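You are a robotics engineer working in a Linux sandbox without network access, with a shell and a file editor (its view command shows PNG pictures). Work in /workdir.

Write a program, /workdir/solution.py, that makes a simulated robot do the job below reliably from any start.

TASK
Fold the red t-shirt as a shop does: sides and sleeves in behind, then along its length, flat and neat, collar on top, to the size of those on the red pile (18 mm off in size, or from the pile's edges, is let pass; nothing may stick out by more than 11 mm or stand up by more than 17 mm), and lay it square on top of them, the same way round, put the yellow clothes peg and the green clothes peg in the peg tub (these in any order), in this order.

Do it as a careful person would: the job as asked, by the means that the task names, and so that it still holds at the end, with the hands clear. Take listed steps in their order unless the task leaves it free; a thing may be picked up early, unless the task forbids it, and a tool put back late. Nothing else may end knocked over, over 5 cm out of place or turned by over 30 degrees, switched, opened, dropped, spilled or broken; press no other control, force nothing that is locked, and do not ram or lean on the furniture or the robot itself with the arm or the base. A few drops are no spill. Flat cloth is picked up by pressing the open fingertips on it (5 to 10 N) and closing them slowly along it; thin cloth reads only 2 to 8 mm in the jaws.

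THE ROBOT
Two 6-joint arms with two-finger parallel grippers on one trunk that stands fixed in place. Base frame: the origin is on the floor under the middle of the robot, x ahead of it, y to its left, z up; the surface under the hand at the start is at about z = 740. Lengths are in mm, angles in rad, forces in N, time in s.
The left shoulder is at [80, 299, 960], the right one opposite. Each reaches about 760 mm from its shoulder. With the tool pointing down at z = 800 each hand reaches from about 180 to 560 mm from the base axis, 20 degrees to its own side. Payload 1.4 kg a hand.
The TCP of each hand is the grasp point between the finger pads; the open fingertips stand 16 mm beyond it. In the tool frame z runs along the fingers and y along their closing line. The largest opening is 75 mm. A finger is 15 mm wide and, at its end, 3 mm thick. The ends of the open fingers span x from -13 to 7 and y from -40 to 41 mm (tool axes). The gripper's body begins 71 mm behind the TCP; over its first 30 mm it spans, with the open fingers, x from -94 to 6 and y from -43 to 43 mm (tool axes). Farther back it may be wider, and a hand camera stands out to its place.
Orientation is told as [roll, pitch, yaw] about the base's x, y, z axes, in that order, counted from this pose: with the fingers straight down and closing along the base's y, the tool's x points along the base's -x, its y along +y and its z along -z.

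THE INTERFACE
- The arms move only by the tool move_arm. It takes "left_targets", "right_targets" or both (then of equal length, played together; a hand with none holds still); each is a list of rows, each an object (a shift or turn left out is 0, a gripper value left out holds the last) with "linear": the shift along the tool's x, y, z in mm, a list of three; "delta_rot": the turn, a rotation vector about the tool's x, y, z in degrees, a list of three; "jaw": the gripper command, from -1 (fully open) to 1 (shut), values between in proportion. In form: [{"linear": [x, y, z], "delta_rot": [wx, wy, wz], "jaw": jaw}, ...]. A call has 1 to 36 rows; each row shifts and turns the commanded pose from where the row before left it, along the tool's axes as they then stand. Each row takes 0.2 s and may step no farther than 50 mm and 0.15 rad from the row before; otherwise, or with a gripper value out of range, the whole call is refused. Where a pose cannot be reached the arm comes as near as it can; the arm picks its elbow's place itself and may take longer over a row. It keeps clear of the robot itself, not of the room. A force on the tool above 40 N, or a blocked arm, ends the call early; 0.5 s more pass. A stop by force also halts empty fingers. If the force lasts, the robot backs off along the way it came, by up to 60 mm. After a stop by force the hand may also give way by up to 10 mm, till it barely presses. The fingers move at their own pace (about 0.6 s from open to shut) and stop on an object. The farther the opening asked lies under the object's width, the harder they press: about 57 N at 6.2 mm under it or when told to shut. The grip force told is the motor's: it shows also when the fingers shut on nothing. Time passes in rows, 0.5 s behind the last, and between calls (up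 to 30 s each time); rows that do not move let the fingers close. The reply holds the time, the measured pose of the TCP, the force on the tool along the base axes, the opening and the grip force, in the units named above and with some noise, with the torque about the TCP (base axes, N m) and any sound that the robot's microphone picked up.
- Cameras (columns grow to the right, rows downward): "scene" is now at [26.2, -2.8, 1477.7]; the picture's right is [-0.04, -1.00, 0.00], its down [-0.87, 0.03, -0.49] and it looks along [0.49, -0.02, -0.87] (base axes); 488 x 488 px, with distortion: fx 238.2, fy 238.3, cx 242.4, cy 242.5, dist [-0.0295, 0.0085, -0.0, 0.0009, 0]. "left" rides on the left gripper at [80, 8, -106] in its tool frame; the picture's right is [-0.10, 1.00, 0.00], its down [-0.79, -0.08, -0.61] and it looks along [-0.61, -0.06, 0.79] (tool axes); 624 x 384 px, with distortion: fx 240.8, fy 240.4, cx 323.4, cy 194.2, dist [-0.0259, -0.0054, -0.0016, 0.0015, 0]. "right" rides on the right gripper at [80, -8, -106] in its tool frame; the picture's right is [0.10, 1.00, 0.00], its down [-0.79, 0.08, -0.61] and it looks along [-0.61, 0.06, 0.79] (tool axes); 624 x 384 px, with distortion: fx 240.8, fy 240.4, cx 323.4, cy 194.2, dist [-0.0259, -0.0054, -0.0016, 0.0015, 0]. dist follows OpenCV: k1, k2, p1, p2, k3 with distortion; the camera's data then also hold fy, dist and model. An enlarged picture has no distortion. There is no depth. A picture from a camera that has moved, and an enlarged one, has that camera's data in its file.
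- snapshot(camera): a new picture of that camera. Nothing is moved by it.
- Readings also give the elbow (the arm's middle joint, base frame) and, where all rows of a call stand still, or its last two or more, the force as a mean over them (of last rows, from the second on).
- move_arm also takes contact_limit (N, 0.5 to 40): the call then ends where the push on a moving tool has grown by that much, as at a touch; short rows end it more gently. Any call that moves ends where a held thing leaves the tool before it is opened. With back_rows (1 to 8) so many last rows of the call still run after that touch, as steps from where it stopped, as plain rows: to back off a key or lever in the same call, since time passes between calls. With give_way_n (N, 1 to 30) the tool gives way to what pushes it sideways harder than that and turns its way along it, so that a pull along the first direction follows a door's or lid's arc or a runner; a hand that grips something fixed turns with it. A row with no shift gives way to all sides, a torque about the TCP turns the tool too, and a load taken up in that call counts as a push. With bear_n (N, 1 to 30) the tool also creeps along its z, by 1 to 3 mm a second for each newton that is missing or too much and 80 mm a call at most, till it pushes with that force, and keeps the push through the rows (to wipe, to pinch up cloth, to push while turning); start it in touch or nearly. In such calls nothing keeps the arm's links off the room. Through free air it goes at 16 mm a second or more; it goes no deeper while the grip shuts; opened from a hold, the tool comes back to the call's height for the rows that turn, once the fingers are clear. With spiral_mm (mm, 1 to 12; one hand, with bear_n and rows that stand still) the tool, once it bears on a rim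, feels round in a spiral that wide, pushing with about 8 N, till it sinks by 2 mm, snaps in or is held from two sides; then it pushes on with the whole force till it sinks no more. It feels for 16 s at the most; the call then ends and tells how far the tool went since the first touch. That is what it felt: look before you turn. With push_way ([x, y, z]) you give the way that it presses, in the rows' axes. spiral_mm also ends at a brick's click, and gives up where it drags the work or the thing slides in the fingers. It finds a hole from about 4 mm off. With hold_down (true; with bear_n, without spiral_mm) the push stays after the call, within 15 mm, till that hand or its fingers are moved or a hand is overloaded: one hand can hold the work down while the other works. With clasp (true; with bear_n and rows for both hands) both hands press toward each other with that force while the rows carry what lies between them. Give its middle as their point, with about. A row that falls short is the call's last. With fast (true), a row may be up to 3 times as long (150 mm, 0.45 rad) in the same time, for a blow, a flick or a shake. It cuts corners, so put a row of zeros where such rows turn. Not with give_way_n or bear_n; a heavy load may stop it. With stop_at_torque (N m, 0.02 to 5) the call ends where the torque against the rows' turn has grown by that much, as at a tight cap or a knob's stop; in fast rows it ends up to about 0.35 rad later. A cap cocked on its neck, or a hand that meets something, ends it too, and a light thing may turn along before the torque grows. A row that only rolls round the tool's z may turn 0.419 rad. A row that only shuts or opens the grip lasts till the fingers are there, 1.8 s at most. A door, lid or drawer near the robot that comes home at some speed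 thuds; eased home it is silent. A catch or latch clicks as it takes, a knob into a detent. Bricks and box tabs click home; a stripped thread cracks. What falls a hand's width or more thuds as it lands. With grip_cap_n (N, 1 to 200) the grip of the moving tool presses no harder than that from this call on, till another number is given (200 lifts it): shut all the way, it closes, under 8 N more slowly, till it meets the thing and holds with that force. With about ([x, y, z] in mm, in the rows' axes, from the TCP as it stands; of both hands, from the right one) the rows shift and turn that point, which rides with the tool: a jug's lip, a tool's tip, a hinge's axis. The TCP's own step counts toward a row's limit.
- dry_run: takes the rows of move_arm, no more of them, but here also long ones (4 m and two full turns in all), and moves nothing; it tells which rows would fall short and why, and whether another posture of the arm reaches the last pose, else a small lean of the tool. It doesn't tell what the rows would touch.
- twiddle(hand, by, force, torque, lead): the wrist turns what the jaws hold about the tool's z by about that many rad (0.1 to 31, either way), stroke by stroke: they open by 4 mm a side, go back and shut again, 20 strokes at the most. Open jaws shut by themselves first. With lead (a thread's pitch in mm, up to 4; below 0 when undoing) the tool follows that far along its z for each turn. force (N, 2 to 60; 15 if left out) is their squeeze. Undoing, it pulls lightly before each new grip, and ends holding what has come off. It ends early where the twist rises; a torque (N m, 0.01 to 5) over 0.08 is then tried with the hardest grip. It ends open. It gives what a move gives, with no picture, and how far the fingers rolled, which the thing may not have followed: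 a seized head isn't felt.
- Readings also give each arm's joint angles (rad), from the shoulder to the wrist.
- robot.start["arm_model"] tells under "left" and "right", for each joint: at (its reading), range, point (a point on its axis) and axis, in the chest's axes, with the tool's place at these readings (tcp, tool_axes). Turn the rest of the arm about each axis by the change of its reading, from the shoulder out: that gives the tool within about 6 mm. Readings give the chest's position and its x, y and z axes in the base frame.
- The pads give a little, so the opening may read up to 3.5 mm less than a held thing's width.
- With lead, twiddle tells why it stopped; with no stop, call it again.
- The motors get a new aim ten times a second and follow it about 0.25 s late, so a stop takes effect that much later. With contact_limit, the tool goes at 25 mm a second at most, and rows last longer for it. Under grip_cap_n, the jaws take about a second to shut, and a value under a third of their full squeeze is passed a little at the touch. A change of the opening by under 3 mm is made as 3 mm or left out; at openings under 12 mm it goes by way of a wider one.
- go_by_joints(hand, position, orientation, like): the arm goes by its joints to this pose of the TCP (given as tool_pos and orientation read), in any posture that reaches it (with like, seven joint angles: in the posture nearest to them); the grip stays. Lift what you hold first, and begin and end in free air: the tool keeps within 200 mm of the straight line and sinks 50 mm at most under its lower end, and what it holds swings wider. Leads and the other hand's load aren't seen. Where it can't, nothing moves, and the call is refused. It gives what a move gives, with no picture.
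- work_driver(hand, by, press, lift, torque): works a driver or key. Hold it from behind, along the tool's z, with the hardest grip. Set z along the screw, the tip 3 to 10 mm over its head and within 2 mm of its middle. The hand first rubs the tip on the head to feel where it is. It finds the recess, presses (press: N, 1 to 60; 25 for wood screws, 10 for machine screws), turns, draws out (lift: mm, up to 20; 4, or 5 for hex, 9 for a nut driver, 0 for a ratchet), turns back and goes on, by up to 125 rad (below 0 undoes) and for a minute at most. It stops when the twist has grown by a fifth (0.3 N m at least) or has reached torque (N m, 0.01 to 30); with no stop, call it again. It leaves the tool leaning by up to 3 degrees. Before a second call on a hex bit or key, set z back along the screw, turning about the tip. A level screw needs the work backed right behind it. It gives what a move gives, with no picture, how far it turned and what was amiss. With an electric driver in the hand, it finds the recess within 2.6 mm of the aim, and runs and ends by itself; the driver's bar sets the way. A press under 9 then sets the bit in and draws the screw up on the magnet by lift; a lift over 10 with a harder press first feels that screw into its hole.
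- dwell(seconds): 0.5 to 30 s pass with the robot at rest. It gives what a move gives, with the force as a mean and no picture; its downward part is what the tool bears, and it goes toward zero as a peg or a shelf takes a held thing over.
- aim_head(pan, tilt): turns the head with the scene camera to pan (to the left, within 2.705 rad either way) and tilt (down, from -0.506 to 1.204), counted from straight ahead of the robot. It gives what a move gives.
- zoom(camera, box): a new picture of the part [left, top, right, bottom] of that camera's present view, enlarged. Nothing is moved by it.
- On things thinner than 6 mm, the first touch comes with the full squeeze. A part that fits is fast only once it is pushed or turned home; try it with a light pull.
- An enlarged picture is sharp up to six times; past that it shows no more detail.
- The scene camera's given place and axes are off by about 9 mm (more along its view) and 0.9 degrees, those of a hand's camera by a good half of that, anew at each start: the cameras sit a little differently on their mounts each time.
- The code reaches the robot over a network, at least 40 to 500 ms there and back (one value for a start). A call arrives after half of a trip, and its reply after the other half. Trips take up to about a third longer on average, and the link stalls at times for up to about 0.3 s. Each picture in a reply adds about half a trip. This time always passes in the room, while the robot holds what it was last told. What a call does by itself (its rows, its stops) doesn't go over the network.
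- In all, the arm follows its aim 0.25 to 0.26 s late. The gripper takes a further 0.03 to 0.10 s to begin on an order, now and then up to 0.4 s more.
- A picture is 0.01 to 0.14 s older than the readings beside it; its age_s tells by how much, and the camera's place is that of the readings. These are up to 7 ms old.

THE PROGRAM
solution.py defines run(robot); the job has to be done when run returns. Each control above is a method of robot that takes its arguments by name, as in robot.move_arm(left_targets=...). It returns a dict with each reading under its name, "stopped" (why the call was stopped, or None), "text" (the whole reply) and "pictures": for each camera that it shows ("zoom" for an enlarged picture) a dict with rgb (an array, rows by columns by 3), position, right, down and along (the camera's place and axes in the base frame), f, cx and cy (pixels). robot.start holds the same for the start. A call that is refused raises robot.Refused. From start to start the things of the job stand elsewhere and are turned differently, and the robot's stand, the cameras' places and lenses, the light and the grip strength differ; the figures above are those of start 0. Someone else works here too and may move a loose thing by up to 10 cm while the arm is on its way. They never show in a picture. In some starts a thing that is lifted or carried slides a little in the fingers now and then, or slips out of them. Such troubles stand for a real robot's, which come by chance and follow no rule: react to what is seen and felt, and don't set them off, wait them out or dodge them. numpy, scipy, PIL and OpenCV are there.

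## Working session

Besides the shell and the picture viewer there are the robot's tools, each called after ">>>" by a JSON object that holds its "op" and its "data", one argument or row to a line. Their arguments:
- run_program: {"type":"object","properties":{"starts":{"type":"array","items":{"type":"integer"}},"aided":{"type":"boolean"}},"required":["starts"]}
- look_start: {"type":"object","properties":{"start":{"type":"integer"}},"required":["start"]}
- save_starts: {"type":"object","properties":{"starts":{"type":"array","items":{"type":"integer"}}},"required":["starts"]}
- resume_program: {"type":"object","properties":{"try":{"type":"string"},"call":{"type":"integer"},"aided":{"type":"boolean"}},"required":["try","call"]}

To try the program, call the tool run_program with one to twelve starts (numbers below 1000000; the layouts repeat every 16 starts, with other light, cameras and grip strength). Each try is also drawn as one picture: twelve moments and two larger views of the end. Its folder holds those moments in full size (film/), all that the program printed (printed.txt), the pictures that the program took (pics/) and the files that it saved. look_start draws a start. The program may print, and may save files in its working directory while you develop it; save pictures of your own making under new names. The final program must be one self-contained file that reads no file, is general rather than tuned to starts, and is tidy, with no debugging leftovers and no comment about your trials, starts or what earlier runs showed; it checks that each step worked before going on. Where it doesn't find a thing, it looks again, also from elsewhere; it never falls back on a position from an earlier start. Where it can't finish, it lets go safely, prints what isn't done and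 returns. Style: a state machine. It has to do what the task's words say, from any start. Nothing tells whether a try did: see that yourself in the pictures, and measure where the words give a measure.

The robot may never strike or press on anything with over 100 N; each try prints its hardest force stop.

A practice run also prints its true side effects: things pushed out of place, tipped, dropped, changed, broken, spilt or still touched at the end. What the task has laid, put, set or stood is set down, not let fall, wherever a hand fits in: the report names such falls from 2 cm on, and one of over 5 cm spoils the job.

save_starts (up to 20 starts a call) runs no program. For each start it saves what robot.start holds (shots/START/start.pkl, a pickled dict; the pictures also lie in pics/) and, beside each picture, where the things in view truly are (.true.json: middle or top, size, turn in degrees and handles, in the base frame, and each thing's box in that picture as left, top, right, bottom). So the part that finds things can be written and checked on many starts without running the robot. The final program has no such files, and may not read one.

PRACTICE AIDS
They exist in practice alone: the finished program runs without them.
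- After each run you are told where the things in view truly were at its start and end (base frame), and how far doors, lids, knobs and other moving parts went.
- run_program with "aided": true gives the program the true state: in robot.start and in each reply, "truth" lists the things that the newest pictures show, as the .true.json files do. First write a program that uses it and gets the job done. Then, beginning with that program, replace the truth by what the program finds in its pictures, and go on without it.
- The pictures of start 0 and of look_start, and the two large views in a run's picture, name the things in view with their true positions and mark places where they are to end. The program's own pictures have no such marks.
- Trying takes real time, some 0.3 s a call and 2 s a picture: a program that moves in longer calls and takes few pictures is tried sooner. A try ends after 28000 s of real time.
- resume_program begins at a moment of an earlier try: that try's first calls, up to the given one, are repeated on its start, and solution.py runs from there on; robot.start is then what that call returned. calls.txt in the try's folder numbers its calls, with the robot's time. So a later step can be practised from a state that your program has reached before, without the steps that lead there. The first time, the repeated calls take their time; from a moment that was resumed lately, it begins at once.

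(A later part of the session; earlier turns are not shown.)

```bash
cd /workdir; ls; ls dev; wc -l dev/f*.py; cat dev/f1_core.py
```

```text
dev
pics
runs
shots
solution.py
start0
build.py
cal.py
cal2.pkl
cal2.py
cal3.py
cal4.py
clear.py
clear2.py
devlog.py
e1.py
e10.py
e11.py
e12.py
e13.py
e14.py
e15.py
e2.py
e3.py
e4.py
e5.py
e6.py
e7.py
e8.py
e9.py
f1_core.py
f2_see.py
f3_hands.py
f4_job.py
fake.py
kin.py
lanev.py
layouts.py
ld.py
lib0.py
lib1.py
log.txt
m2.py
mk.py
mont.py
o_base.py
o_cyc.py
o_dry.py
o_dry2.py
o_lay.py
o_plain.py
o_var.py
old
onpile.py
p1_core.py
p2_cloth.py
piles.py
rect.py
sides.py
strips.py
sumr.py
t_cal.py
t_fake.py
t_ik.py
t_pile.py
t_probe.py
t_push.py
t_reach.py
t_reg.py
t_see.py
t_sh.py
t_strip.py
tmpl.py
tops.py
  706 dev/f1_core.py
  217 dev/f2_see.py
  331 dev/f3_hands.py
  443 dev/f4_job.py
   26 dev/fake.py
 1723 total
"""Folds the red t-shirt, lays it on the pile, then puts the two clothes pegs in the tub."""
from itertools import chain, islice, product, takewhile

import cv2
import numpy as np
from scipy.optimize import least_squares
from scipy.spatial import cKDTree
from scipy.spatial.transform import Rotation

# Lengths are in mm, angles in rad, forces in N.
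TABLE = 740.0
CLOTH = TABLE + 2.5
SIDES, SIGNS = ("left", "right"), (1, -1)
UP = np.array([0.0, 0.0, 1.0])


class Trouble(Exception):
    """A step did not work."""


class Barred(Trouble):
    """A move was not begun, since an arm could not have made it."""


# ---------------------------------------------------------------- geometry

def unit(v):
    v = np.asarray(v, float)
    return v / np.linalg.norm(v)


def heading(angle):
    return np.array([np.cos(angle), np.sin(angle)])


def bearing(v):
    return float(np.arctan2(v[1], v[0]))


def wrap(angle):
    return (angle + np.pi) % (2 * np.pi) - np.pi


def at(xy, z):
    return np.array([xy[0], xy[1], z], float)


def skew(a):
    return np.array([[0, -a[2], a[1]], [a[2], 0, -a[0]], [-a[1], a[0], 0]], float)


def turn(vector):
    return cv2.Rodrigues(np.asarray(vector, float))[0]


def turn_vector(matrix):
    return Rotation.from_matrix(matrix).as_rotvec()


def dot(a, b):
    return (a * b).sum(axis=-1)


def cross(a, b):
    return a[..., [1, 2, 0]] * b[..., [2, 0, 1]] - a[..., [2, 0, 1]] * b[..., [1, 2, 0]]


def attitude(yaw, pitch=0.0, lean=0.0):
    """Tool axes: the hand camera faces `yaw`; the fingers are tipped that way by `pitch`, and to its left by `lean`."""
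    return turn([0, 0, yaw]) @ turn([lean, 0, 0]) @ turn([0, -pitch, 0]) @ np.diag([-1.0, 1.0, -1.0])


def spun(tool, angle):
    return turn(angle * UP) @ tool


def tipped(tool, way):
    """The tool with its fingers tipped toward a level direction, by that vector's length."""
    return turn([way[1], -way[0], 0]) @ tool


def facing(tool):
    """The yaw and the pitch of an attitude."""
    return bearing(tool[:, 1]) - np.pi / 2, float(np.arctan2(-tool[2, 0], -tool[2, 2]))


def swing(a, b, t):
    """The attitude at fraction t of the way from attitude a to attitude b."""
    return a @ turn(t * turn_vector(a.T @ b))


def blend(a, b, t):
    """The pose at fraction t of the way from pose a to pose b."""
    return a[0] + t * (b[0] - a[0]), swing(a[1], b[1], t)


def stride(a, b):
    return np.linalg.norm(b[0] - a[0]), np.linalg.norm(turn_vector(a[1].T @ b[1]))


class Frame:
    """A place and a direction on the table; u runs along the direction and v to its left."""

    def __init__(self, origin, angle):
        self.origin, self.angle = np.array(origin[:2], float), float(angle)
        self.axes = np.array([heading(angle), heading(angle + np.pi / 2)])

    def world(self, uv):
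        return np.asarray(uv, float) @ self.axes + self.origin

    def local(self, xy):
        return (np.asarray(xy, float)[..., :2] - self.origin) @ self.axes.T

    def place(self, frame):
        """Where a frame lies that is given in this one's terms."""
        return Frame(self.world(frame.origin), self.angle + frame.angle)

    def relate(self, frame):
        """A frame in this one's terms."""
        return Frame(self.local(frame.origin), wrap(frame.angle - self.angle))


def distance(a, b):
    return float(np.linalg.norm(a.origin - b.origin))


def rectangle(length, width):
    return np.array([[1, 1], [1, -1], [-1, -1], [-1, 1]]) * [length / 2, width / 2]


def room(frame, size, points):
    """How far the nearest of some points lies outside a rectangle centred on a frame."""
    gaps = np.abs(frame.local(np.atleast_2d(points))) - np.divide(size, 2)
    return float((np.linalg.norm(np.maximum(gaps, 0), axis=1) + np.minimum(gaps.max(axis=1), 0)).min())


def fractions(count):
    return np.arange(1, count + 1) / count


def resample(knots, step):
    """Rows at even steps along a line of knots; the first three columns count as the place."""
    knots = np.array(knots, float)
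    lengths = np.r_[0, np.cumsum(np.linalg.norm(np.diff(knots[:, :3], axis=0), axis=1) + 1e-6)]
    marks = lengths[-1] * fractions(int(lengths[-1] / step) + 1)
    return np.stack([np.interp(marks, lengths, column) for column in knots.T], axis=1)


# ---------------------------------------------------------------- arms

JOINTS = [0, 1, 3, 4, 5, 6]
FRICTION = np.radians([0.4, 0.3, 0.92, 0.95, 0.78, 0.74])
SHOULDER_FRICTION = np.radians([0, 0.12, 0, 0, 0, 0])
STIFFNESS = np.array([80.0, 80.0, 80.0, 10.0, 10.0, 10.0])
FLEX = np.array([0.06, 0.15, 0.55])
TIP = np.array([0.0, 0.0, 16.0])
OPEN = 75.0
PLATE = np.array([169.0, 512.0, 841.0])   # the front, half width and top of the robot's base plate
HAND_PARTS = np.array([[80, 0, -106, 23], [6, 62, -75, 8], [6, -62, -75, 8], [-94, 62, -75, 8], [-94, -62, -75, 8]])
HAND_BULK = np.array([[-44, 0, -150, 43], [-44, 0, -120, 24], [0, 0, -110, 14], [40, 0, -108, 14], [80, 0, -106, 16],
                      [-16, 0, -45, 15], [-5, 0, 0, 15]] + [[x, y, -85, 15] for x in (-75, -44, -13) for y in (-42, 0, 42)])
TURNS = np.array(list(product(np.arange(-8, 9) * 0.07, repeat=3)))
SHOULDER_OUT, UPPER_ARM, FOREARM, FOREARM_BENT, WRIST, HAND, HAND_BENT = 20.0, 264.0, 252.3, 0.2404, 74.0, 182.4, 44.0


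def off_plate(points):
    return np.maximum((points - PLATE).max(axis=-1), -points[..., 1] - PLATE[1])


class Arm:
    """One arm: its joints as read and as commanded, and how its true pose differs from the readings."""

    def __init__(self, side, start):
        model = start["arm_model"][side]
        chest = np.array(start["chest position"])
        self.side = side
        self.zero = np.array(model["at"])[JOINTS]
        self.points = np.array(model["point"])[JOINTS] + chest
        self.axes = np.array([unit(model["axis"][j]) for j in JOINTS])
        self.skews = [(skew(a), skew(a) @ skew(a)) for a in self.axes]
        self.limits = np.array(model["range"])[JOINTS] + [0.07, -0.07]
        self.limits[2, 0] = FOREARM_BENT + 0.3
        self.tcp = np.array(model["tcp"]) + chest
        self.tool = Rotation.from_matrix(np.array(model["tool_axes"]).T).as_matrix()
        self.base = self.points[0, :2]
        self.offset, self.flex = np.zeros(6), FLEX.copy()
        picture = start["pictures"][side]
        self.eye = self.tool.T @ (picture["position"] - self.tcp)
        self.eye_axes = self.tool.T @ camera_axes(picture)
        self.opening = OPEN
        self.read(start)
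        self.rest()

    def read(self, reply):
        self.joints = np.array(reply[self.side + "_joint angles"])[JOINTS]
        self.width = reply[self.side + "_width"]
        self.force = np.array(reply[self.side + "_wrist_force"])

    def rest(self):
        """Takes the arm's present readings for what it was last told."""
        self.aim, self.command = self.joints, self.chain(self.joints)[:2]

    def chain(self, q):
        """TCP, tool axes, joint points and joint axes of the rigid arm."""
        spin, shift = np.eye(3), np.zeros(3)
        points, axes = np.empty((6, 3)), np.empty((6, 3))
        for j, angle in enumerate(q - self.zero):
            points[j], axes[j] = spin @ self.points[j] + shift, spin @ self.axes[j]
            spin = spin @ (np.eye(3) + np.sin(angle) * self.skews[j][0] + (1 - np.cos(angle)) * self.skews[j][1])
            shift = points[j] - spin @ self.points[j]
        return spin @ self.tcp + shift, spin @ self.tool, points, axes

    def unchain(self, point, tools):
        """Elbow-up joint angles of the rigid arm that put the fingertips at a point, for each of some attitudes."""
        x, z, sign = tools[..., 0], tools[..., 2], self.axes[0, 2]
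        wrist = point - HAND_BENT * x - HAND * z - at(self.base, self.points[1, 2])
        facing = np.arctan2(wrist[:, 1], wrist[:, 0])
        out = np.c_[np.cos(facing), np.sin(facing), np.zeros(len(x))]
        tilt = np.arctan2(dot(z, out), -z[:, 2])
        level = -np.cos(tilt)[:, None] * out - np.sin(tilt)[:, None] * UP
        far, high = dot(wrist, out) - SHOULDER_OUT - WRIST * np.sin(tilt), wrist[:, 2] + WRIST * np.cos(tilt)
        elbow = np.arccos(np.clip((far ** 2 + high ** 2 - UPPER_ARM ** 2 - FOREARM ** 2)
                                  / (2 * UPPER_ARM * FOREARM), -1, 1))
        shoulder = np.arctan2(far, high) - np.arctan2(FOREARM * np.sin(elbow), UPPER_ARM + FOREARM * np.cos(elbow))
        return np.c_[sign * facing, shoulder, elbow + FOREARM_BENT, np.pi - tilt - shoulder - elbow - FOREARM_BENT,
                     np.pi / 2 - sign * np.arcsin(dot(z, cross(UP, out))),
                     sign * np.arctan2(dot(x, cross(z, level)), dot(x, level))]

    def weight(self, q):
        """Torque of the arm's own weight about the shoulder, elbow and wrist, in N m."""
        tcp, tool, points, axes = self.chain(q)
        centres = np.array([(points[1] + points[2]) / 2, (points[2] + points[3]) / 2, points[3], points[4],
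                            tcp + tool @ [-35, 0, -100]])
        masses = np.array([1.2, 1.0, 0.45, 0.4, 0.8]) * 9.81e-3
        return np.array([masses[j - 1:] @ cross(centres[j - 1:] - points[j], -UP) @ axes[j] for j in (1, 2, 3)])

    def bend(self, q):
        """True joint angles less the read ones."""
        return self.offset + np.radians(np.r_[0, self.flex * self.weight(q), 0, 0])

    def friction(self, q):
        """How far a turning joint trails its command."""
        return FRICTION + SHOULDER_FRICTION * abs(self.weight(q)[0])

    def give(self, q, force):
        """How far the soft joints must be commanded beyond q for the fingertips to press with a force."""
        tcp, tool, points, axes = self.chain(q)
        return cross(axes, tcp + tool @ TIP - points) @ force / 1000 / STIFFNESS

    def clears_plate(self, q):
        """Whether the hand's camera and body, commanded to q, stay off the robot's base plate."""
        tcp, tool = self.chain(q)[:2]
        return bool((off_plate(tcp + HAND_PARTS[:, :3] @ tool.T) > HAND_PARTS[:, 3]).all())

    def bulk(self, q):
        """Balls (centre and radius) that fill the arm and its hand."""
        tcp, tool, points, _ = self.chain(q)
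        links = np.vstack([np.linspace(points[j], points[j + 1], count) for j, count in ((1, 9), (2, 9), (3, 3))])
        return np.vstack([np.c_[links, np.full(len(links), 46)], np.c_[tcp + HAND_BULK[:, :3] @ tool.T, HAND_BULK[:, 3]]])

    def pose(self, q=None):
        """True pose of the point between the fingertips, at the present joint readings unless others are given."""
        q = self.joints if q is None else q
        tcp, tool = self.chain(q + self.bend(q))[:2]
        return tcp + tool @ TIP, tool

    def goal(self):
        return self.pose(self.aim)

    def outward(self, point):
        return bearing(point[:2] - self.base)

    def range_to(self, point):
        return float(np.linalg.norm(point[:2] - self.base))

    def holds(self, least=1.0):
        """Whether the fingers were told to shut and have something between them."""
        return self.opening == 0 and self.width >= least

    def first_of(self, point, tools):
        """Joint readings for the first of some attitudes that the arm's joints and the base plate allow at a point."""
        angles = self.unchain(point, tools)
        parts = point + (HAND_PARTS[:, :3] - TIP) @ tools.transpose(0, 2, 1)
        chosen = angles[0]
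        for _ in range(2):
            readings = angles - self.bend(chosen)
            (tcp, tool), (tip, true_tool) = self.chain(chosen)[:2], self.pose(chosen)
            gaps = off_plate(tcp + ((parts - tip) @ true_tool + TIP) @ tool.T)
            good = ((readings > self.limits[:, 0]) & (readings < self.limits[:, 1])).all(axis=1)
            good &= (angles[:, 2] > self.limits[2, 0]) & (gaps > HAND_PARTS[:, 3] + 3).all(axis=1)
            if not good.any():
                return None
            chosen = readings[np.argmax(good)]
        return chosen

    def solve(self, pose, yield_by=0.0):
        """Joint readings that bring the fingertips to a pose, or None.

        The hand turns away from the attitude as far as it must, by yield_by at most; it rather tips outward or inward.
        """
        point, tool = pose
        q = self.first_of(point, tool[None])
        if q is not None or not yield_by:
            return q
        tips = np.outer(np.arange(0.015, yield_by, 0.015), [1, -1]).ravel()
        others = TURNS[np.linalg.norm(TURNS, axis=1) < yield_by]
        turns = np.vstack([tips[:, None] * at(heading(self.outward(point) - np.pi / 2), 0), others])
        order = np.argsort(np.r_[np.abs(tips), 1.4 * np.linalg.norm(others, axis=1) + 0.05])
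        return self.first_of(point, Rotation.from_rotvec(turns[order]).as_matrix() @ tool)

    def reach(self, pose, yield_by=0.0):
        q = self.solve(pose, yield_by)
        if q is None:
            raise Barred(f"the {self.side} hand cannot reach {np.round(pose[0])}")
        return q


def clearance(balls, others):
    return float((np.linalg.norm(balls[:, None, :3] - others[:, :3], axis=2) - balls[:, 3:] - others[:, 3]).min())


class Body:
    """Moves the arms along true poses, making up for the joints' friction."""

    def __init__(self, robot):
        self.robot = robot
        self.arms = {side: Arm(side, robot.start) for side in SIDES}

    def take(self, reply):
        for arm in self.arms.values():
            arm.read(reply)
        return reply

    def wait(self, seconds):
        return self.take(self.robot.dwell(seconds=seconds))

    def send(self, tracks, widths=None, **options):
        """Commands joint tracks of equal length as rows, with an opening for each row if given."""
        poses = {s: [self.arms[s].command] + [self.arms[s].chain(q)[:2] for q in tracks[s]] for s in tracks}
        rows, reached = {s: [] for s in tracks}, {s: [] for s in tracks}
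        for i in range(len(next(iter(tracks.values())))):
            strides = [stride(poses[s][i], poses[s][i + 1]) for s in tracks]
            parts = int(max(max(length / 49, angle / 0.147) for length, angle in strides)) + 1
            for s in tracks:
                before = poses[s][i]
                for k in range(1, parts + 1):
                    after = blend(poses[s][i], poses[s][i + 1], k / parts)
< truncated lines 430-502 >
..., sides, opening, **options):
        """Sets the opening of some hands and leaves the arms as they are."""
        for side in sides:
            self.arms[side].opening = opening
        return self.take(self.robot.move_arm(**{s + "_targets": [{"jaw": jaw(opening)}] for s in sides}, **options))


def step_row(before, after):
    return {"linear": (before[1].T @ (after[0] - before[0])).tolist(),
            "delta_rot": np.degrees(turn_vector(before[1].T @ after[1])).tolist()}


def jaw(width):
    return float(np.clip(1 - 2 * width / OPEN, -1, 1))


# ---------------------------------------------------------------- cameras

def camera_axes(picture):
    return Rotation.from_matrix(np.array([picture["right"], picture["down"], picture["along"]]).T).as_matrix()


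class View:
    """A picture with the true place and axes of its camera."""

    def __init__(self, picture, place, axes):
        self.rgb, self.place, self.axes = picture["rgb"], place, axes
        self.focus = np.array([picture["f"], picture.get("fy", picture["f"])], float)
        self.centre = np.array([picture["cx"], picture["cy"]], float)
        self.lens = np.array(picture.get("dist", np.zeros(5)), float)

    def project(self, points):
        local = (np.asarray(points, float) - self.place) @ self.axes
        depth = np.maximum(local[..., 2], 1e-3)
        x, y = local[..., 0] / depth, local[..., 1] / depth
        k1, k2, p1, p2, k3 = self.lens
        r = np.minimum(x * x + y * y, 3.0)
        gain = 1 + r * (k1 + r * (k2 + r * k3))
        bent = np.stack([x * gain + 2 * p1 * x * y + p2 * (r + 2 * x * x),
                         y * gain + p1 * (r + 2 * y * y) + 2 * p2 * x * y], -1)
        return bent * self.focus + self.centre

    def sights(self, pixels):
        """Lines of sight in the camera's own axes."""
        flat = ((np.asarray(pixels, float).reshape(-1, 2) - self.centre) / self.focus)[:, None]
        flat = cv2.undistortPointsIter(flat, np.eye(3), self.lens, None, None, (3, 20, 1e-7))[:, 0]
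        return np.c_[flat, np.ones(len(flat))]

    def onto(self, pixels, z):
        rays = self.sights(pixels) @ self.axes.T
        return self.place[:2] + rays[:, :2] * ((z - self.place[2]) / np.minimum(rays[:, 2], -1e-3))[:, None]

    def plan(self, frame, us, vs, z):
        """The picture as seen from above on the level z: rows are the u and columns the v of a frame."""
        grid = frame.world(np.stack(np.meshgrid(us, vs, indexing="ij"), -1))
        pixels = self.project(np.dstack([grid, np.full(grid.shape[:2], z)])).astype(np.float32)
        return cv2.remap(self.rgb, pixels[..., 0], pixels[..., 1], cv2.INTER_LINEAR)


def channels(rgb, blur=0.7):
    return cv2.split(cv2.GaussianBlur(rgb.astype(np.float32), (0, 0), blur))


def is_red(rgb):
    r, g, b = channels(rgb)
    return (g < 0.62 * r) & (b < 0.62 * r) & (b > 0.45 * g) & (r > 45)


def red_edges(rgb):
    """Pixels, to a fraction, where red meets something lighter."""
    r, g, _ = channels(rgb)
    level = g - 0.65 * r
    dark = cv2.dilate((r < 70).astype(np.uint8), np.ones((3, 3))) > 0
    found = []
    for down, right in ((1, 0), (0, 1)):
        a, b = level[:level.shape[0] - down, :level.shape[1] - right], level[down:, right:]
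        rows, cols = np.nonzero((a * b < 0) & (np.abs(a - b) > 5) & ~dark[:a.shape[0], :a.shape[1]])
        t = a[rows, cols] / (a[rows, cols] - b[rows, cols])
        found.append(np.c_[cols + t * right, rows + t * down])
    return np.vstack(found)


# ---------------------------------------------------------------- the shirt's pattern and calibration on it

# u runs from the hem to the collar, v from the middle to one side.
HALF_SHIRT = np.array([[0, 182], [295, 182], [281, 220], [379, 281], [388, 274.5], [429, 206], [457, 152],
                       [487, 73], [499, 57], [488, 35]], float)
SHIRT = np.vstack([HALF_SHIRT, [[483.5, 0]], HALF_SHIRT[::-1] * [1, -1]])
PRINT = np.array([[291, -42.5], [291, 42.5], [377, 42.5], [377, -42.5]])
FINGER_ENDS = np.array([[3.2, -38.6, 16.0], [3.2, 38.6, 16.0]])


class Outline:
    """Closed lines on the table, as close points with their normals."""

    def __init__(self, polygons, keep=None):
        points, normals = [], []
        for polygon in polygons:
            for a, b in zip(polygon, np.roll(polygon, -1, axis=0)):
                count = int(np.linalg.norm(b - a) / 1.5) + 1
                points.append(a + (b - a) * (np.arange(count)[:, None] + 0.5) / count)
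                normals.append(np.tile(unit(b - a)[::-1] * [1, -1], (count, 1)))
        self.points, self.normals = np.vstack(points), np.vstack(normals)
        if keep:
            kept = keep(*self.points.T)
            self.points, self.normals = self.points[kept], self.normals[kept]
        self.tree = cKDTree(self.points)


def register(view, outline, pivot, spread, scales, start=None):
    """The shift and the turn about a pivot that make a camera see the cloth's edges on an outline.

    Returns them (mm, degrees), the number of edge pixels that fit, and the information matrix.
    """
    pixels = red_edges(view.rgb)
    x = np.zeros(6) if start is None else np.array(start, float)
    if len(pixels) < 30:
        return x, 0, np.zeros((6, 6))
    sights = view.sights(pixels) @ view.axes.T
    prior = np.diag(np.repeat(spread, 3) ** -2.0)
    for scale in scales:
        spin = turn(np.radians(x[3:]))
        place, rays = pivot + spin @ (view.place - pivot) + x[:3], sights @ spin.T
        rays = rays[rays[:, 2] < -0.15]
        spots = place + rays * ((CLOTH - place[2]) / rays[:, 2])[:, None]
        gap, nearest = outline.tree.query(spots[:, :2])
        normals = outline.normals[nearest]
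        planes = np.c_[normals, -(normals * rays[:, :2]).sum(axis=1) / rays[:, 2]]
        per_mm = view.focus[0] * rays[:, 2] / (CLOTH - place[2]) / np.linalg.norm(planes, axis=1)
        errors = ((spots[:, :2] - outline.points[nearest]) * normals).sum(axis=1) * per_mm
        slopes = np.c_[planes, np.radians(cross(spots - pivot - x[:3], planes))] * per_mm[:, None]
        weights = (gap * per_mm < 5 * scale) / (scale ** 2 + errors ** 2) / 12
        information = (slopes.T * weights) @ slopes
        x = x - np.linalg.solve(information + prior, (slopes.T * weights) @ errors + prior @ x)
    return x, int((gap * per_mm < 1.5).sum()), information


COARSE = [25, 20, 16, 12, 10, 8, 6, 5, 4, 3, 2, 2, 1.5, 1, 1, 0.8, 0.8]


def finger_pixels(pictures, expected):
    """Where the two open fingertips show in a hand camera: the tops of what stays dark in all its pictures."""
    light = np.percentile([p["rgb"].max(axis=2) for p in pictures], 75, axis=0).astype(np.float32)
    found = []
    for u, v in np.round(expected).astype(int):
        patch = cv2.resize(light[v - 30:v + 45, u - 30:u + 30], None, fx=4, fy=4, interpolation=cv2.INTER_LINEAR)
        dark = patch < (np.percentile(patch, 4) + np.median(patch[:60])) / 2
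        count, labels, stats, _ = cv2.connectedComponentsWithStats(dark.astype(np.uint8))
        if count < 2:
            return expected
        rows, cols = np.nonzero(labels == 1 + np.argmax(stats[1:, cv2.CC_STAT_AREA]))
        top = rows < rows.min() + 8
        found.append([u - 30 + (cols[top].mean() - 1.5) / 4, v - 30 + (rows.min() - 2) / 4])
    return np.array(found)


class Eyes:
    """The cameras, and the calibration that puts them and the two arms in one frame."""

    def __init__(self, body):
        self.body, self.robot = body, body.robot
        self.shift, self.spin = np.zeros(3), np.eye(3)
        self.whole = None

    def scene_view(self, picture):
        axes = camera_axes(picture)
        return View(picture, picture["position"] + axes @ self.shift, axes @ self.spin)

    def aim(self, pan, tilt):
        self.body.take(self.robot.aim_head(pan=pan, tilt=tilt))
        return self.scene()

    def scene(self):
        self.whole = self.scene_view(self.robot.snapshot(camera="scene")["pictures"]["scene"])
        return self.whole

    def close_up(self, points, margin=30.0):
        """An enlarged scene picture of the part of the table that holds some points."""
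        corners = [at(p + np.array(d) * margin, z) for p in np.asarray(points, float)[:, :2]
                   for d in ((1, 1), (1, -1), (-1, 1), (-1, -1)) for z in (TABLE, TABLE + 50)]
        pixels = self.whole.project(corners)
        size = np.array(self.whole.rgb.shape[1::-1]) - 1
        half = min(max(np.ptp(pixels, axis=0).max() / 2, 42), size.min() / 2)
        middle = np.clip((pixels.min(axis=0) + pixels.max(axis=0)) / 2, half, size - half)
        box = [int(v) for v in np.r_[middle - half, middle + half]]
        return self.scene_view(self.robot.zoom(camera="scene", box=box)["pictures"]["zoom"])

    def hand_picture(self, side):
        return self.robot.snapshot(camera=side)["pictures"][side]

    def hand_view(self, side, picture=None, joints=None):
        arm = self.body.arms[side]
        tip, tool = arm.pose(joints)
        picture = self.hand_picture(side) if picture is None else picture
        return View(picture, tip + tool @ (arm.eye - TIP), tool @ arm.eye_axes)

    def look_at(self, side, point, depth):
        """Takes a hand to where its camera has a point clear of the fingers, and returns that view."""
        arm = self.body.arms[side]
        tool = attitude(arm.outward(point), np.clip((arm.range_to(point) - 370) / 400, -0.3, 0.6))
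        self.body.travel({side: (point - tool @ (arm.eye - TIP + [-0.28 * depth, 0, depth]), tool)})
        return self.hand_view(side)

    def fit_scene(self, view, shirt):
        """Corrects the scene camera so that it sees the flat shirt at a given place."""
        outline = Outline([shirt.world(SHIRT), shirt.world(PRINT)])
        x, fitting, _ = register(view, outline, view.place, (10.0, 1.0), COARSE)
        given = view.axes @ self.spin.T
        self.shift = self.shift + given.T @ x[:3]
        view.place, view.axes = view.place + x[:3], turn(np.radians(x[3:])) @ view.axes
        self.spin = given.T @ view.axes
        return fitting

    def fit_mount(self, side, pictures):
        """Places a hand camera by where it sees its own open fingertips."""
        arm = self.body.arms[side]
        view = View(pictures[0], arm.eye, arm.eye_axes)
        rays = view.sights(finger_pixels(pictures, view.project(FINGER_ENDS))) @ arm.eye_axes.T
        depths = np.linalg.lstsq(np.c_[-rays[0], rays[1]], FINGER_ENDS[1] - FINGER_ENDS[0], rcond=None)[0]
        eye = FINGER_ENDS.mean(axis=0) - (rays * depths[:, None]).mean(axis=0)
        if np.linalg.norm(eye - arm.eye) < 32:
            arm.eye = eye

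    def fit_arms(self, shots, shirt):
        """Fits the joints' errors and the shirt's place to hand pictures of the flat shirt.

        shots holds (side, joint readings, picture). Returns the shirt's place and each picture's misfit in mm.
        """
        arms, seen = self.body.arms, shirt
        mounts = {side: (arm.eye.copy(), arm.eye_axes.copy()) for side, arm in arms.items()}
        spread = np.r_[[1.0, 1.5, 1.5, 2.5, 2.5, 2.5], [0.06, 0.2, 0.5], [0.6] * 3]
        spread = np.r_[spread, spread, 15.0, 15.0, 1.0]
        x, scatter = np.zeros(27), np.diag([1.8] * 3 + [0.3] * 3) ** 2
        for wide in (True, False, False):
            outline, equations = Outline([shirt.world(SHIRT), shirt.world(PRINT)]), []
            for side, joints, picture in shots:
                arm, view = arms[side], self.hand_view(side, picture, joints)
                tip, tool = arm.pose(joints)
                starts = [np.zeros(6)] + ([np.r_[0, 0, 0, 4 * d] for d in np.vstack([np.eye(3), -np.eye(3)])] * wide)
                fits = [register(view, outline, tip, (15.0, 4.0), COARSE[0 if wide else 4:], s) for s in starts]
                change, fitting, information = max(fits, key=lambda fit: fit[1])
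                _, _, points, axes = arm.chain(joints + arm.bend(joints))
                by_joint = np.c_[np.radians(cross(axes, tip - points)), axes].T
                slopes, first = np.zeros((6, 27)), 12 * SIDES.index(side)
                slopes[:, first:first + 12] = np.c_[by_joint, by_joint[:, 1:4] * arm.weight(joints),
                                                    np.vstack([np.zeros((3, 3)), tool])]
                slopes[:2, 24:26] = -np.eye(2)
                slopes[:, 26] = -np.r_[np.radians(cross(UP, tip - at(shirt.origin, 0))), UP]
                noise = np.linalg.inv(information + 1e-4 * np.eye(6)) + scatter * (1 if fitting > 150 else 100)
                equations.append((np.linalg.inv(np.linalg.cholesky(noise)), slopes, change + slopes @ x))
            trust = np.ones(len(equations))
            for _ in range(8):
                rows = np.vstack([t * w @ s for t, (w, s, _) in zip(trust, equations)] + [np.diag(1 / spread)])
                sides = np.concatenate([t * w @ c for t, (w, _, c) in zip(trust, equations)] + [np.zeros(27)])
                x = np.linalg.lstsq(rows, sides, rcond=None)[0]
                trust = np.array([(1 + np.sum((w @ (s @ x - c)) ** 2) / 12) ** -0.5 for w, s, c in equations])
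            for side, values in zip(SIDES, x[:24].reshape(2, 12)):
                arm, spin = arms[side], turn(np.radians(values[9:]))
                arm.offset, arm.flex = np.radians(values[:6]), FLEX + values[6:9]
                arm.eye, arm.eye_axes = TIP + spin @ (mounts[side][0] - TIP), spin @ mounts[side][1]
            shirt = Frame(seen.origin + x[24:26], seen.angle + np.radians(x[26]))
        return shirt, np.array([np.linalg.norm((s @ x - c)[:3]) for _, s, c in equations])


def survey_poses(arm, shirt, corner, far_corner, count):
    """Varied poses over a part of the table from which the hand's camera sees much of the shirt's outline."""
    chance = np.random.default_rng(7)
    marks = Outline([shirt.world(SHIRT), shirt.world(PRINT)]).points[::12]
    marks = np.c_[marks, np.full(len(marks), CLOTH)]
    poses = []
    for k in range(count):
        share = np.array([k * 0.618 % 1, (k + 0.5) / count])
        point = at(corner + share * np.subtract(far_corner, corner), TABLE + (280 if k % 4 == 2 else 100))
        options = []
        for _ in range(6):
            yaw = arm.outward(point) + chance.uniform(-1.3, 1.3)
            q = arm.solve((point, attitude(yaw, *chance.uniform(-0.2, 0.2, 2))), 0.75)
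            if q is not None:
                tool = arm.pose(q)[1]
                local = (marks - point - tool @ (arm.eye - TIP)) @ tool @ arm.eye_axes
                flat = local[:, :2] / np.maximum(local[:, 2:], 1)
                seen = flat[(np.abs(flat[:, 0]) < 1.2) & (flat[:, 1] > -0.72) & (flat[:, 1] < -0.05)]
                if len(seen) > 8:
                    options.append((np.linalg.det(np.cov(seen.T)) * len(seen), (point, tool)))
        if options:
            poses.append(max(options, key=lambda option: option[0])[1])
    return sorted(poses, key=lambda pose: bearing(-pose[1][:2, 0]))
```

```bash
cd /workdir; cat dev/f3_hands.py
```

```text
# ---------------------------------------------------------------- pinching, holding and sliding

PINCH_FORCE = 7.0
RIDGE_THICKNESS = 2.55   # a ridge of the shirt's front and back reads more than this in the jaws, one of the front less

STRIP_WIDTH = 208.0      # between the two side folds
TAUT = 14.0              # the hands are told to stand this much farther apart than their grips
HANG_SLOPE = 0.07        # the hand at the shoulder is held higher, for the sleeve
SIDE_WAY = np.array([[240, 416], [236, 392], [130, 345], [0, 213.0]])
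FRONT_WAY = 214.0
TURN_AT = STRIP_WIDTH / 2 - 7 - FRONT_WAY
DIPS = (28, 14)
SPREAD = 3.0             # at the cross fold each hand pulls outward by this much

PUSH_FORCE, PUSH_HEIGHT, PUSH_LEAN, STROKE = 1.3, 15.0, 0.35, 100.0
PILE_SIDES = ((128, -0.1), (104, -0.075), (128, 0), (104, 0.075))   # how far each is from the middle, and off square
PILE_GYRATION, TURNING_RADIUS = 115.0, 500.0
ANGLE_WEIGHT = 70.0      # the distance that counts as much as a turn of one rad


def pinch_poses(arm, spots, yaw, pitch=0.0, z=CLOTH, skew=0.6):
    """Poses for a pinch that the arm's reach and the base plate allow, those nearest to a wanted one first.

    spots holds places on the table, the better ones first; each pose comes with the index of its place.
    """
    choices = np.array(list(product(range(len(spots)), np.arange(-skew, skew + 0.01, 0.1), np.arange(-0.5, 0.88, 0.05))))
    for index, turned, tip in choices[np.argsort(np.sum(((choices - [0, 0, pitch]) / [3, 0.3, 0.35]) ** 2, axis=1))]:
        point, tool = at(spots[int(index)], z + 7 * abs(np.sin(tip))), attitude(yaw + turned, tip)
        q = arm.solve((point + 35 * UP, tool))
        q = q if q is None else arm.solve((point + at(6 * heading(arm.outward(point)), 0), tool))
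        if q is not None:
            push = arm.give(q, -1.15 * PINCH_FORCE * UP)
            if arm.clears_plate(q + push + arm.friction(q) * np.clip(push / 0.003, -1, 1)):
                yield int(index), (point, tool)


def pinch(body, poses, opening, force):
    """Presses the open fingertips on the cloth, closes them along it and lifts a little."""
    body.travel({s: (point + 35 * UP, tool) for s, (point, tool) in poses.items()}, dict.fromkeys(poses, opening))
    for s, (p, t) in poses.items(): log('pinch', s, p, np.degrees(facing(t)))  # DEV
    heights = [24, 14, 7, 2] + [0] * 11
    forces = force * np.r_[0, 0, 0, 0, 0.3, 0.6, np.linspace(0.85, 1.15, 9)]
    widths = np.r_[[opening] * 6, np.linspace(opening, 0, 7), 0, 0]
    tracks = {}
    for side, (point, tool) in poses.items():
        arm = body.arms[side]
        angles = [arm.reach((point + height * UP, tool), 0.3) for height in heights]
        tracks[side] = [q + arm.give(q, -push * UP) for q, push in zip(angles, forces)]
    body.run(tracks, dict.fromkeys(poses, widths), settle=False)
    for s in poses: log('closed', s, body.arms[s].pose()[0] - poses[s][0], body.arms[s].width, body.arms[s].force)  # DEV
    body.follow({s: [(point + height * UP, tool) for height in (0, 8, 16)] for s, (point, tool) in poses.items()})


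def pinch_up(body, side, spots, yaw, skew=0.6):
    """Pinches up flat cloth at the first of some spots that the hand can get at, and returns that spot's index."""
    arm, misses = body.arms[side], 0
    for index, pose in islice(pinch_poses(arm, spots, yaw, skew=skew), 14):
        try:
            pinch(body, {side: pose}, 38 + 8 * misses, PINCH_FORCE + misses)
        except Barred:
            continue
        if arm.holds(RIDGE_THICKNESS if misses < 2 else 1):
            return index
        body.grip([side], 38)
        misses += 1
        if misses == 3:
            raise Trouble(f"the {side} hand's pinch takes no cloth")
    raise Barred(f"the {side} hand cannot get at the shirt")


def withdraw(body, sides, opening=22.0):
    """Opens the fingers and draws them back along themselves."""
    body.grip(sides, opening)
    paths = {}
    for side in sides:
        point, tool = body.arms[side].goal()
        paths[side] = [(point - tool[:, 2] * back + rise * UP, tool)
                       for back, rise in ((10, 0), (22, 2), (30, 15), (30, 45), (30, 75))]
    body.follow(paths)


def carry(body, paths):
    """Takes the cloth along paths with both hands, and checks that they still have it."""
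    body.follow(paths)
    err(body, *SIDES)  # DEV
    if not all(arm.holds() for arm in body.arms.values()):
        raise Trouble("the shirt slipped out of a hand")


class SideFold:
    """Both hands' grips on the line of the left fold, and the ways that they take it.

    grips holds the u of the two grips; ridge is the line's direction in the left hand's axes.
    A way gives, for a fraction of it, the line's middle, its direction and its length.
    """

    def __init__(self, body, lane, grips, ridge):
        self.body, self.lane, self.ridge = body, lane, ridge
        self.middle, self.span, self.along = np.mean(grips), np.ptp(grips), at(heading(lane.angle), 0)
        self.ends = [body.arms[side].goal()[0] for side in SIDES]
        self.tools = {side: arm.goal()[1] for side, arm in body.arms.items()}

    def over(self, out, height):
        """A place over the lane, so far to the left of where the hands turn back."""
        return at(self.lane.world([self.middle, TURN_AT + out]), TABLE + height)

    def hang(self, t):
        """Up, till the shirt hangs free."""
        line, centre, early = self.ends[1] - self.ends[0], np.mean(self.ends, axis=0), min(1, 2 * t)
        direction = at(heading(bearing(line) + t * wrap(self.lane.angle - bearing(line))),
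                       (1 - early) * line[2] / self.span + early * HANG_SLOPE)
        return (centre + (self.over(*SIDE_WAY[0]) - centre) * [t, t, min(1, 1.3 * t)], direction,
                np.interp(t, [0, 1], [np.linalg.norm(line), self.span + TAUT]))

    def lay_side(self, t):
        """Down to the right, so that the right sleeve and side come to lie face down."""
        marks = np.r_[0, np.cumsum(np.linalg.norm(np.diff(SIDE_WAY, axis=0), axis=1))]
        out, height = (np.interp(t * marks[-1], marks, column) for column in SIDE_WAY.T)
        return self.over(out, height), self.along + np.interp(height, [290, 395], [0, HANG_SLOPE]) * UP, self.span + TAUT

    def lay_front(self, t):
        """Back to the left, which lays the front over them. The way dips, so that the left side trails in under it."""
        height = np.interp(t, [0, 1], [SIDE_WAY[-1, 1], 13]) + 10 * np.sin(np.pi * t)
        left, right = np.multiply(DIPS, np.interp(t, [0.3, 0.68, 1], [0, 1, 0]))
        return (self.over(t * FRONT_WAY, height - (left + right) / 2), self.along + (left - right) / self.span * UP,
                self.span + np.interp(t, [0.8, 1], [TAUT, 5]))

    def sweep(self, way, count, left, right, straight=1.0):
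        """Goes along a way while the hands turn to two attitudes (yaw from the lane's, pitch and lean).

        The left hand is turned from its attitude so that the ridge in it stays straight, less so if that is barred.
        """
        tools = {side: attitude(self.lane.angle + yaw, *tips) for side, (yaw, *tips) in zip(SIDES, (left, right))}
        bend = straight * cross(tools["left"] @ self.ridge, self.along)
        for change in (bend, bend / 2, 0 * bend, -0.2 * self.along):
            ends = dict(tools, left=turn(change) @ tools["left"])
            paths = {side: [] for side in SIDES}
            for t in fractions(count):
                centre, direction, length = way(t)
                for side, sign in zip(SIDES, SIGNS):
                    paths[side].append((centre - sign * length / 2 * unit(direction), swing(self.tools[side], ends[side], t)))
            try:
                carry(self.body, paths)
            except Barred:
                log('barred', change * 100)  # DEV
                continue
            self.tools = ends
            return
        raise Barred("the hands cannot take the shirt along the lane")


class Hold:
    """Both hands' grips on a line across the shirt; the frame lies in the middle of that line.

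    A knot is the frame's x, y, z and angle, and how far the fingers tip toward the collar and toward each other.
    """

    def __init__(self, body, frame):
        goals = {side: arm.goal() for side, arm in body.arms.items()}
        self.body = body
        self.grips = {s: frame.local(goals[s][0]) + [0, sign * SPREAD] for s, sign in zip(SIDES, SIGNS)}
        self.tools = {s: spun(goals[s][1], -frame.angle) for s in SIDES}
        self.knot = [*frame.origin, np.mean([goals[s][0][2] for s in SIDES]), frame.angle, 0, 0]

    def move(self, knots, step):
        """Goes through knots; where an arm is barred, the fingers trail less."""
        for ease in (0, 0.15, 0.3):
            paths = {s: [] for s in SIDES}
            for x, y, z, angle, trail, inward in resample([self.knot, *knots], step):
                for s, sign in zip(SIDES, SIGNS):
                    tool = spun(tipped(self.tools[s], [trail - ease, -sign * inward]), angle)
                    paths[s].append((at(Frame((x, y), angle).world(self.grips[s]), z), tool))
            try:
                carry(self.body, paths)
            except Barred:
                log('barred', ease)  # DEV
                continue
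            self.knot = knots[-1]
            return
        raise Barred("the hands cannot carry the shirt there")

    def release(self):
        """Opens the fingers and takes them off the fold sideways."""
        self.body.grip(SIDES, 30)
        across, paths = Frame((0, 0), self.knot[3]).axes[1], {}
        for side, sign in zip(SIDES, SIGNS):
            point, tool = self.body.arms[side].goal()
            paths[side] = [(point + at(sign * out * across, rise), tool)
                           for out, rise in ((10, 3), (22, 8), (34, 18), (42, 45), (42, 80))]
        self.body.follow(paths)


def slide(body, start, end, z, force):
    """Presses the right hand's open fingertips on a stack and slides it from one frame to another.

    The soft arm is commanded ahead by the pull that this takes; where it still falls short, it pulls harder.
    """
    arm = body.arms["right"]
    farthest = max(start, end, key=lambda frame: arm.range_to(frame.origin))
    short = max(0, arm.range_to(farthest.origin) - 560)
    grip = farthest.local(farthest.origin - short * heading(arm.outward(farthest.origin)))
    knots = np.array([[*frame.world(grip), z, frame.angle] for frame in (start, end)])
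    yaw = np.average([arm.outward(knot) - knot[3] for knot in knots],
                     weights=[max(arm.range_to(knot) - 450, 20) for knot in knots])
    way, pull = unit(knots[1, :2] - knots[0, :2]), 0.3 * (force + 3.5)
    knots[1, :2] += 4 * way

    def pose(knot):
        return knot[:3], attitude(yaw + knot[3], np.clip((arm.range_to(knot) - 470) / 230, 0, 0.6))

    def pressed(pose, pull=0.0):
        q = arm.reach(pose, 0.5)
        return q + arm.give(q, at(pull * way, -force))

    def above(pose, heights):
        return [arm.reach((pose[0] + height * UP, pose[1]), 0.5) for height in heights]

    first = pose(knots[0])
    body.travel({"right": (first[0] + 70 * UP, first[1])}, {"right": 70})
    body.run({"right": above(first, (40, 20, 8)) + [pressed(first)] * 2}, settle=False)
    astray = (arm.pose()[0] - first[0])[:2]
    goal = knots[1, :2] + astray
    log('pressed', arm.pose()[0] - first[0], arm.force)  # DEV
    knots[1, :2] += astray / 2
    path = [pressed(pose(knot), pull) for knot in resample(knots, 16)]
    body.run({"right": [pressed(first, share * pull) for share in (0.4, 0.8)] + path}, settle=False)
    for _ in range(3):
        miss = (goal - arm.pose()[0][:2]) @ way
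        log('drag miss', goal - arm.pose()[0][:2], round(pull, 1), arm.force)  # DEV
        if miss < 5:
            break
        pull += min(miss, 12) / 9
        body.run({"right": [pressed(pose(knots[1]), pull)] * 2}, settle=False)
    log('drag end', goal - arm.pose()[0][:2], arm.force)  # DEV
    body.run({"right": [pressed(arm.pose())] + above(arm.pose(), (0, 10, 30, 70))})


class Push:
    """A stroke that takes the pile toward a frame; quarter counts the push's direction from the pile's u.

    The pile goes straight ahead of the fingers, so it is steered in a gentle curve, for as far as the arm can follow.
    """

    def __init__(self, arm, start, end, quarter, height):
        depth, slant = PILE_SIDES[quarter]
        self.turned, self.height = quarter * np.pi / 2 + slant, height
        first, wanted = Frame(start.origin, start.angle + self.turned), wrap(end.angle - start.angle)
        ahead, aside = Frame(first.origin, first.angle + wanted / 2).local(end.origin)
        length = max(ahead - 0.1 * abs(aside), 1)
        off, most, t = bearing(first.local(end.origin)), length / TURNING_RADIUS, np.linspace(0, 1, int(length / 15) + 2)
        spins = np.clip(wanted + np.linspace(-0.3, 0.3, 13), -most, most)
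        swerves = np.clip((off - spins / 2) * np.pi ** 2 / 2, np.abs(spins) - most, most - np.abs(spins))
        best = np.argmin(np.hypot(length * (off - spins / 2 - swerves * 2 / np.pi ** 2), ANGLE_WEIGHT * (spins - wanted)))
        angles = (first.angle + spins[best] * t + swerves[best] * np.sin(np.pi * t) / np.pi)[t * length < STROKE + 7]
        steps = heading((angles[1:] + angles[:-1]) / 2).T * length * t[1]
        self.frames = [Frame(*place) for place in zip(np.cumsum([first.origin, *steps], axis=0), angles)]
        self.touch = np.array([-depth, -np.diff(angles).mean() / (length * t[1]) * PILE_GYRATION ** 2])
        side = np.copysign(1, wrap(arm.outward(first.world(self.touch)) - first.angle))
        self.hand = attitude(side * np.pi / 2, 0, -side * PUSH_LEAN)
        solved = (arm.solve(self.pose(index), 0.2) for index in range(len(self.frames)))
        self.track = list(takewhile(lambda q: q is not None, solved))

    def pose(self, index, gap=0.0, rise=0.0):
        """The hand's pose at a step of the way, or one drawn back and up from that."""
        frame = self.frames[index]
        return at(frame.world(self.touch - [gap, 0]), TABLE + self.height + rise), spun(self.hand, frame.angle)

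    def pile(self, index):
        return Frame(self.frames[index].origin, self.frames[index].angle - self.turned)


def shove(body, start, end, height):
    """Pushes the pile one stroke toward a frame, with the right hand's shut fingers set low against one of its sides.

    Returns where the pile should then be.
    """
    arm = body.arms["right"]
    for quarter in (3, 1, 0, 2):
        push = Push(arm, start, end, quarter, height)
        last = len(push.track) - 1
        if last < 2:
            continue
        pressed = [q + arm.give(q, at(PUSH_FORCE * frame.axes[0], 0)) for q, frame in zip(push.track, push.frames)]
        try:
            body.travel({"right": push.pose(0, 32, 120)}, {"right": 0})
            body.follow({"right": [push.pose(0, 32, rise) for rise in (85, 56, 34, 19, 9, 4)]}, yield_by=0.3)
            log('shove', start.origin, round(np.degrees(start.angle), 1), 'turned', round(np.degrees(push.turned)), last, len(push.frames) - 1, 'offset', round(push.touch[1]), 'to', push.pile(last).origin, round(np.degrees(push.pile(last).angle), 1)); err(body, "right")  # DEV
            body.run({"right": [arm.reach(push.pose(0, *back), 0.3) for back in ((23, 3), (15, 2), (7, 1))] + pressed})
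        except Barred:
            log('barred')  # DEV
            body.travel({"right": (at(arm.goal()[0], TABLE + 135), arm.goal()[1])})
            continue
        short = (push.pose(last)[0] - arm.pose()[0])[:2] @ push.frames[last].axes[0]
        log('shoved', arm.pose()[0] - push.pose(last)[0], arm.force, np.degrees(turn_vector(arm.pose()[1] @ push.pose(last)[1].T)))  # DEV
        body.follow({"right": [push.pose(last, *back) for back in ((8, 2), (22, 7), (32, 25), (32, 70), (32, 120))]})
        if short > 25:
            raise Trouble("the fingers stuck on the way")
        return push.pile(last)
    raise Barred("the hand cannot get at the pile's side")


def peg_pose(arm, frame, z, grip):
    """How awkward it is to hold a peg that lies at a frame on the level z, and the pose for it or None.

    grip is the hand's attitude on a peg that lies along x.
    """
    options = []
    for yaw in (frame.angle, frame.angle + np.pi):
        twist = abs(wrap(yaw - arm.outward(frame.origin)))
        point, tool = at(frame.origin, z + 6 * abs(grip[2, 0])), spun(grip, yaw)
        q = arm.solve((point - [8, 0, 2], tool), 0.55) if twist < 2.0 else None
        if q is not None and arm.solve((point + 70 * UP, arm.pose(q)[1]), 0.3) is not None:
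            pose = point, arm.pose(q)[1]
            options.append((stride((point, tool), pose)[1] + 0.05 * twist + 0.03 * stride(arm.goal(), pose)[1], pose))
    return min(options, key=lambda option: option[0], default=(np.inf, None))


def unspun(tool):
    return spun(tool, -facing(tool)[0])


def peg_grip(arm, peg, z, goal, level):
    """The pose in which to take a peg on the level z so that it can be set down flat at a goal, or None."""
    options = []
    for pitch in np.arange(-0.5, 0.51, 0.1):
        cost, pose = peg_pose(arm, peg, z, attitude(0, pitch))
        if pose is not None:
            options.append((0.3 * abs(pitch) + 2 * cost + min(peg_pose(arm, goal, level, unspun(pose[1]))[0], 9), pose))
    return min(options, key=lambda option: option[0], default=(np.inf, None))[1]
```

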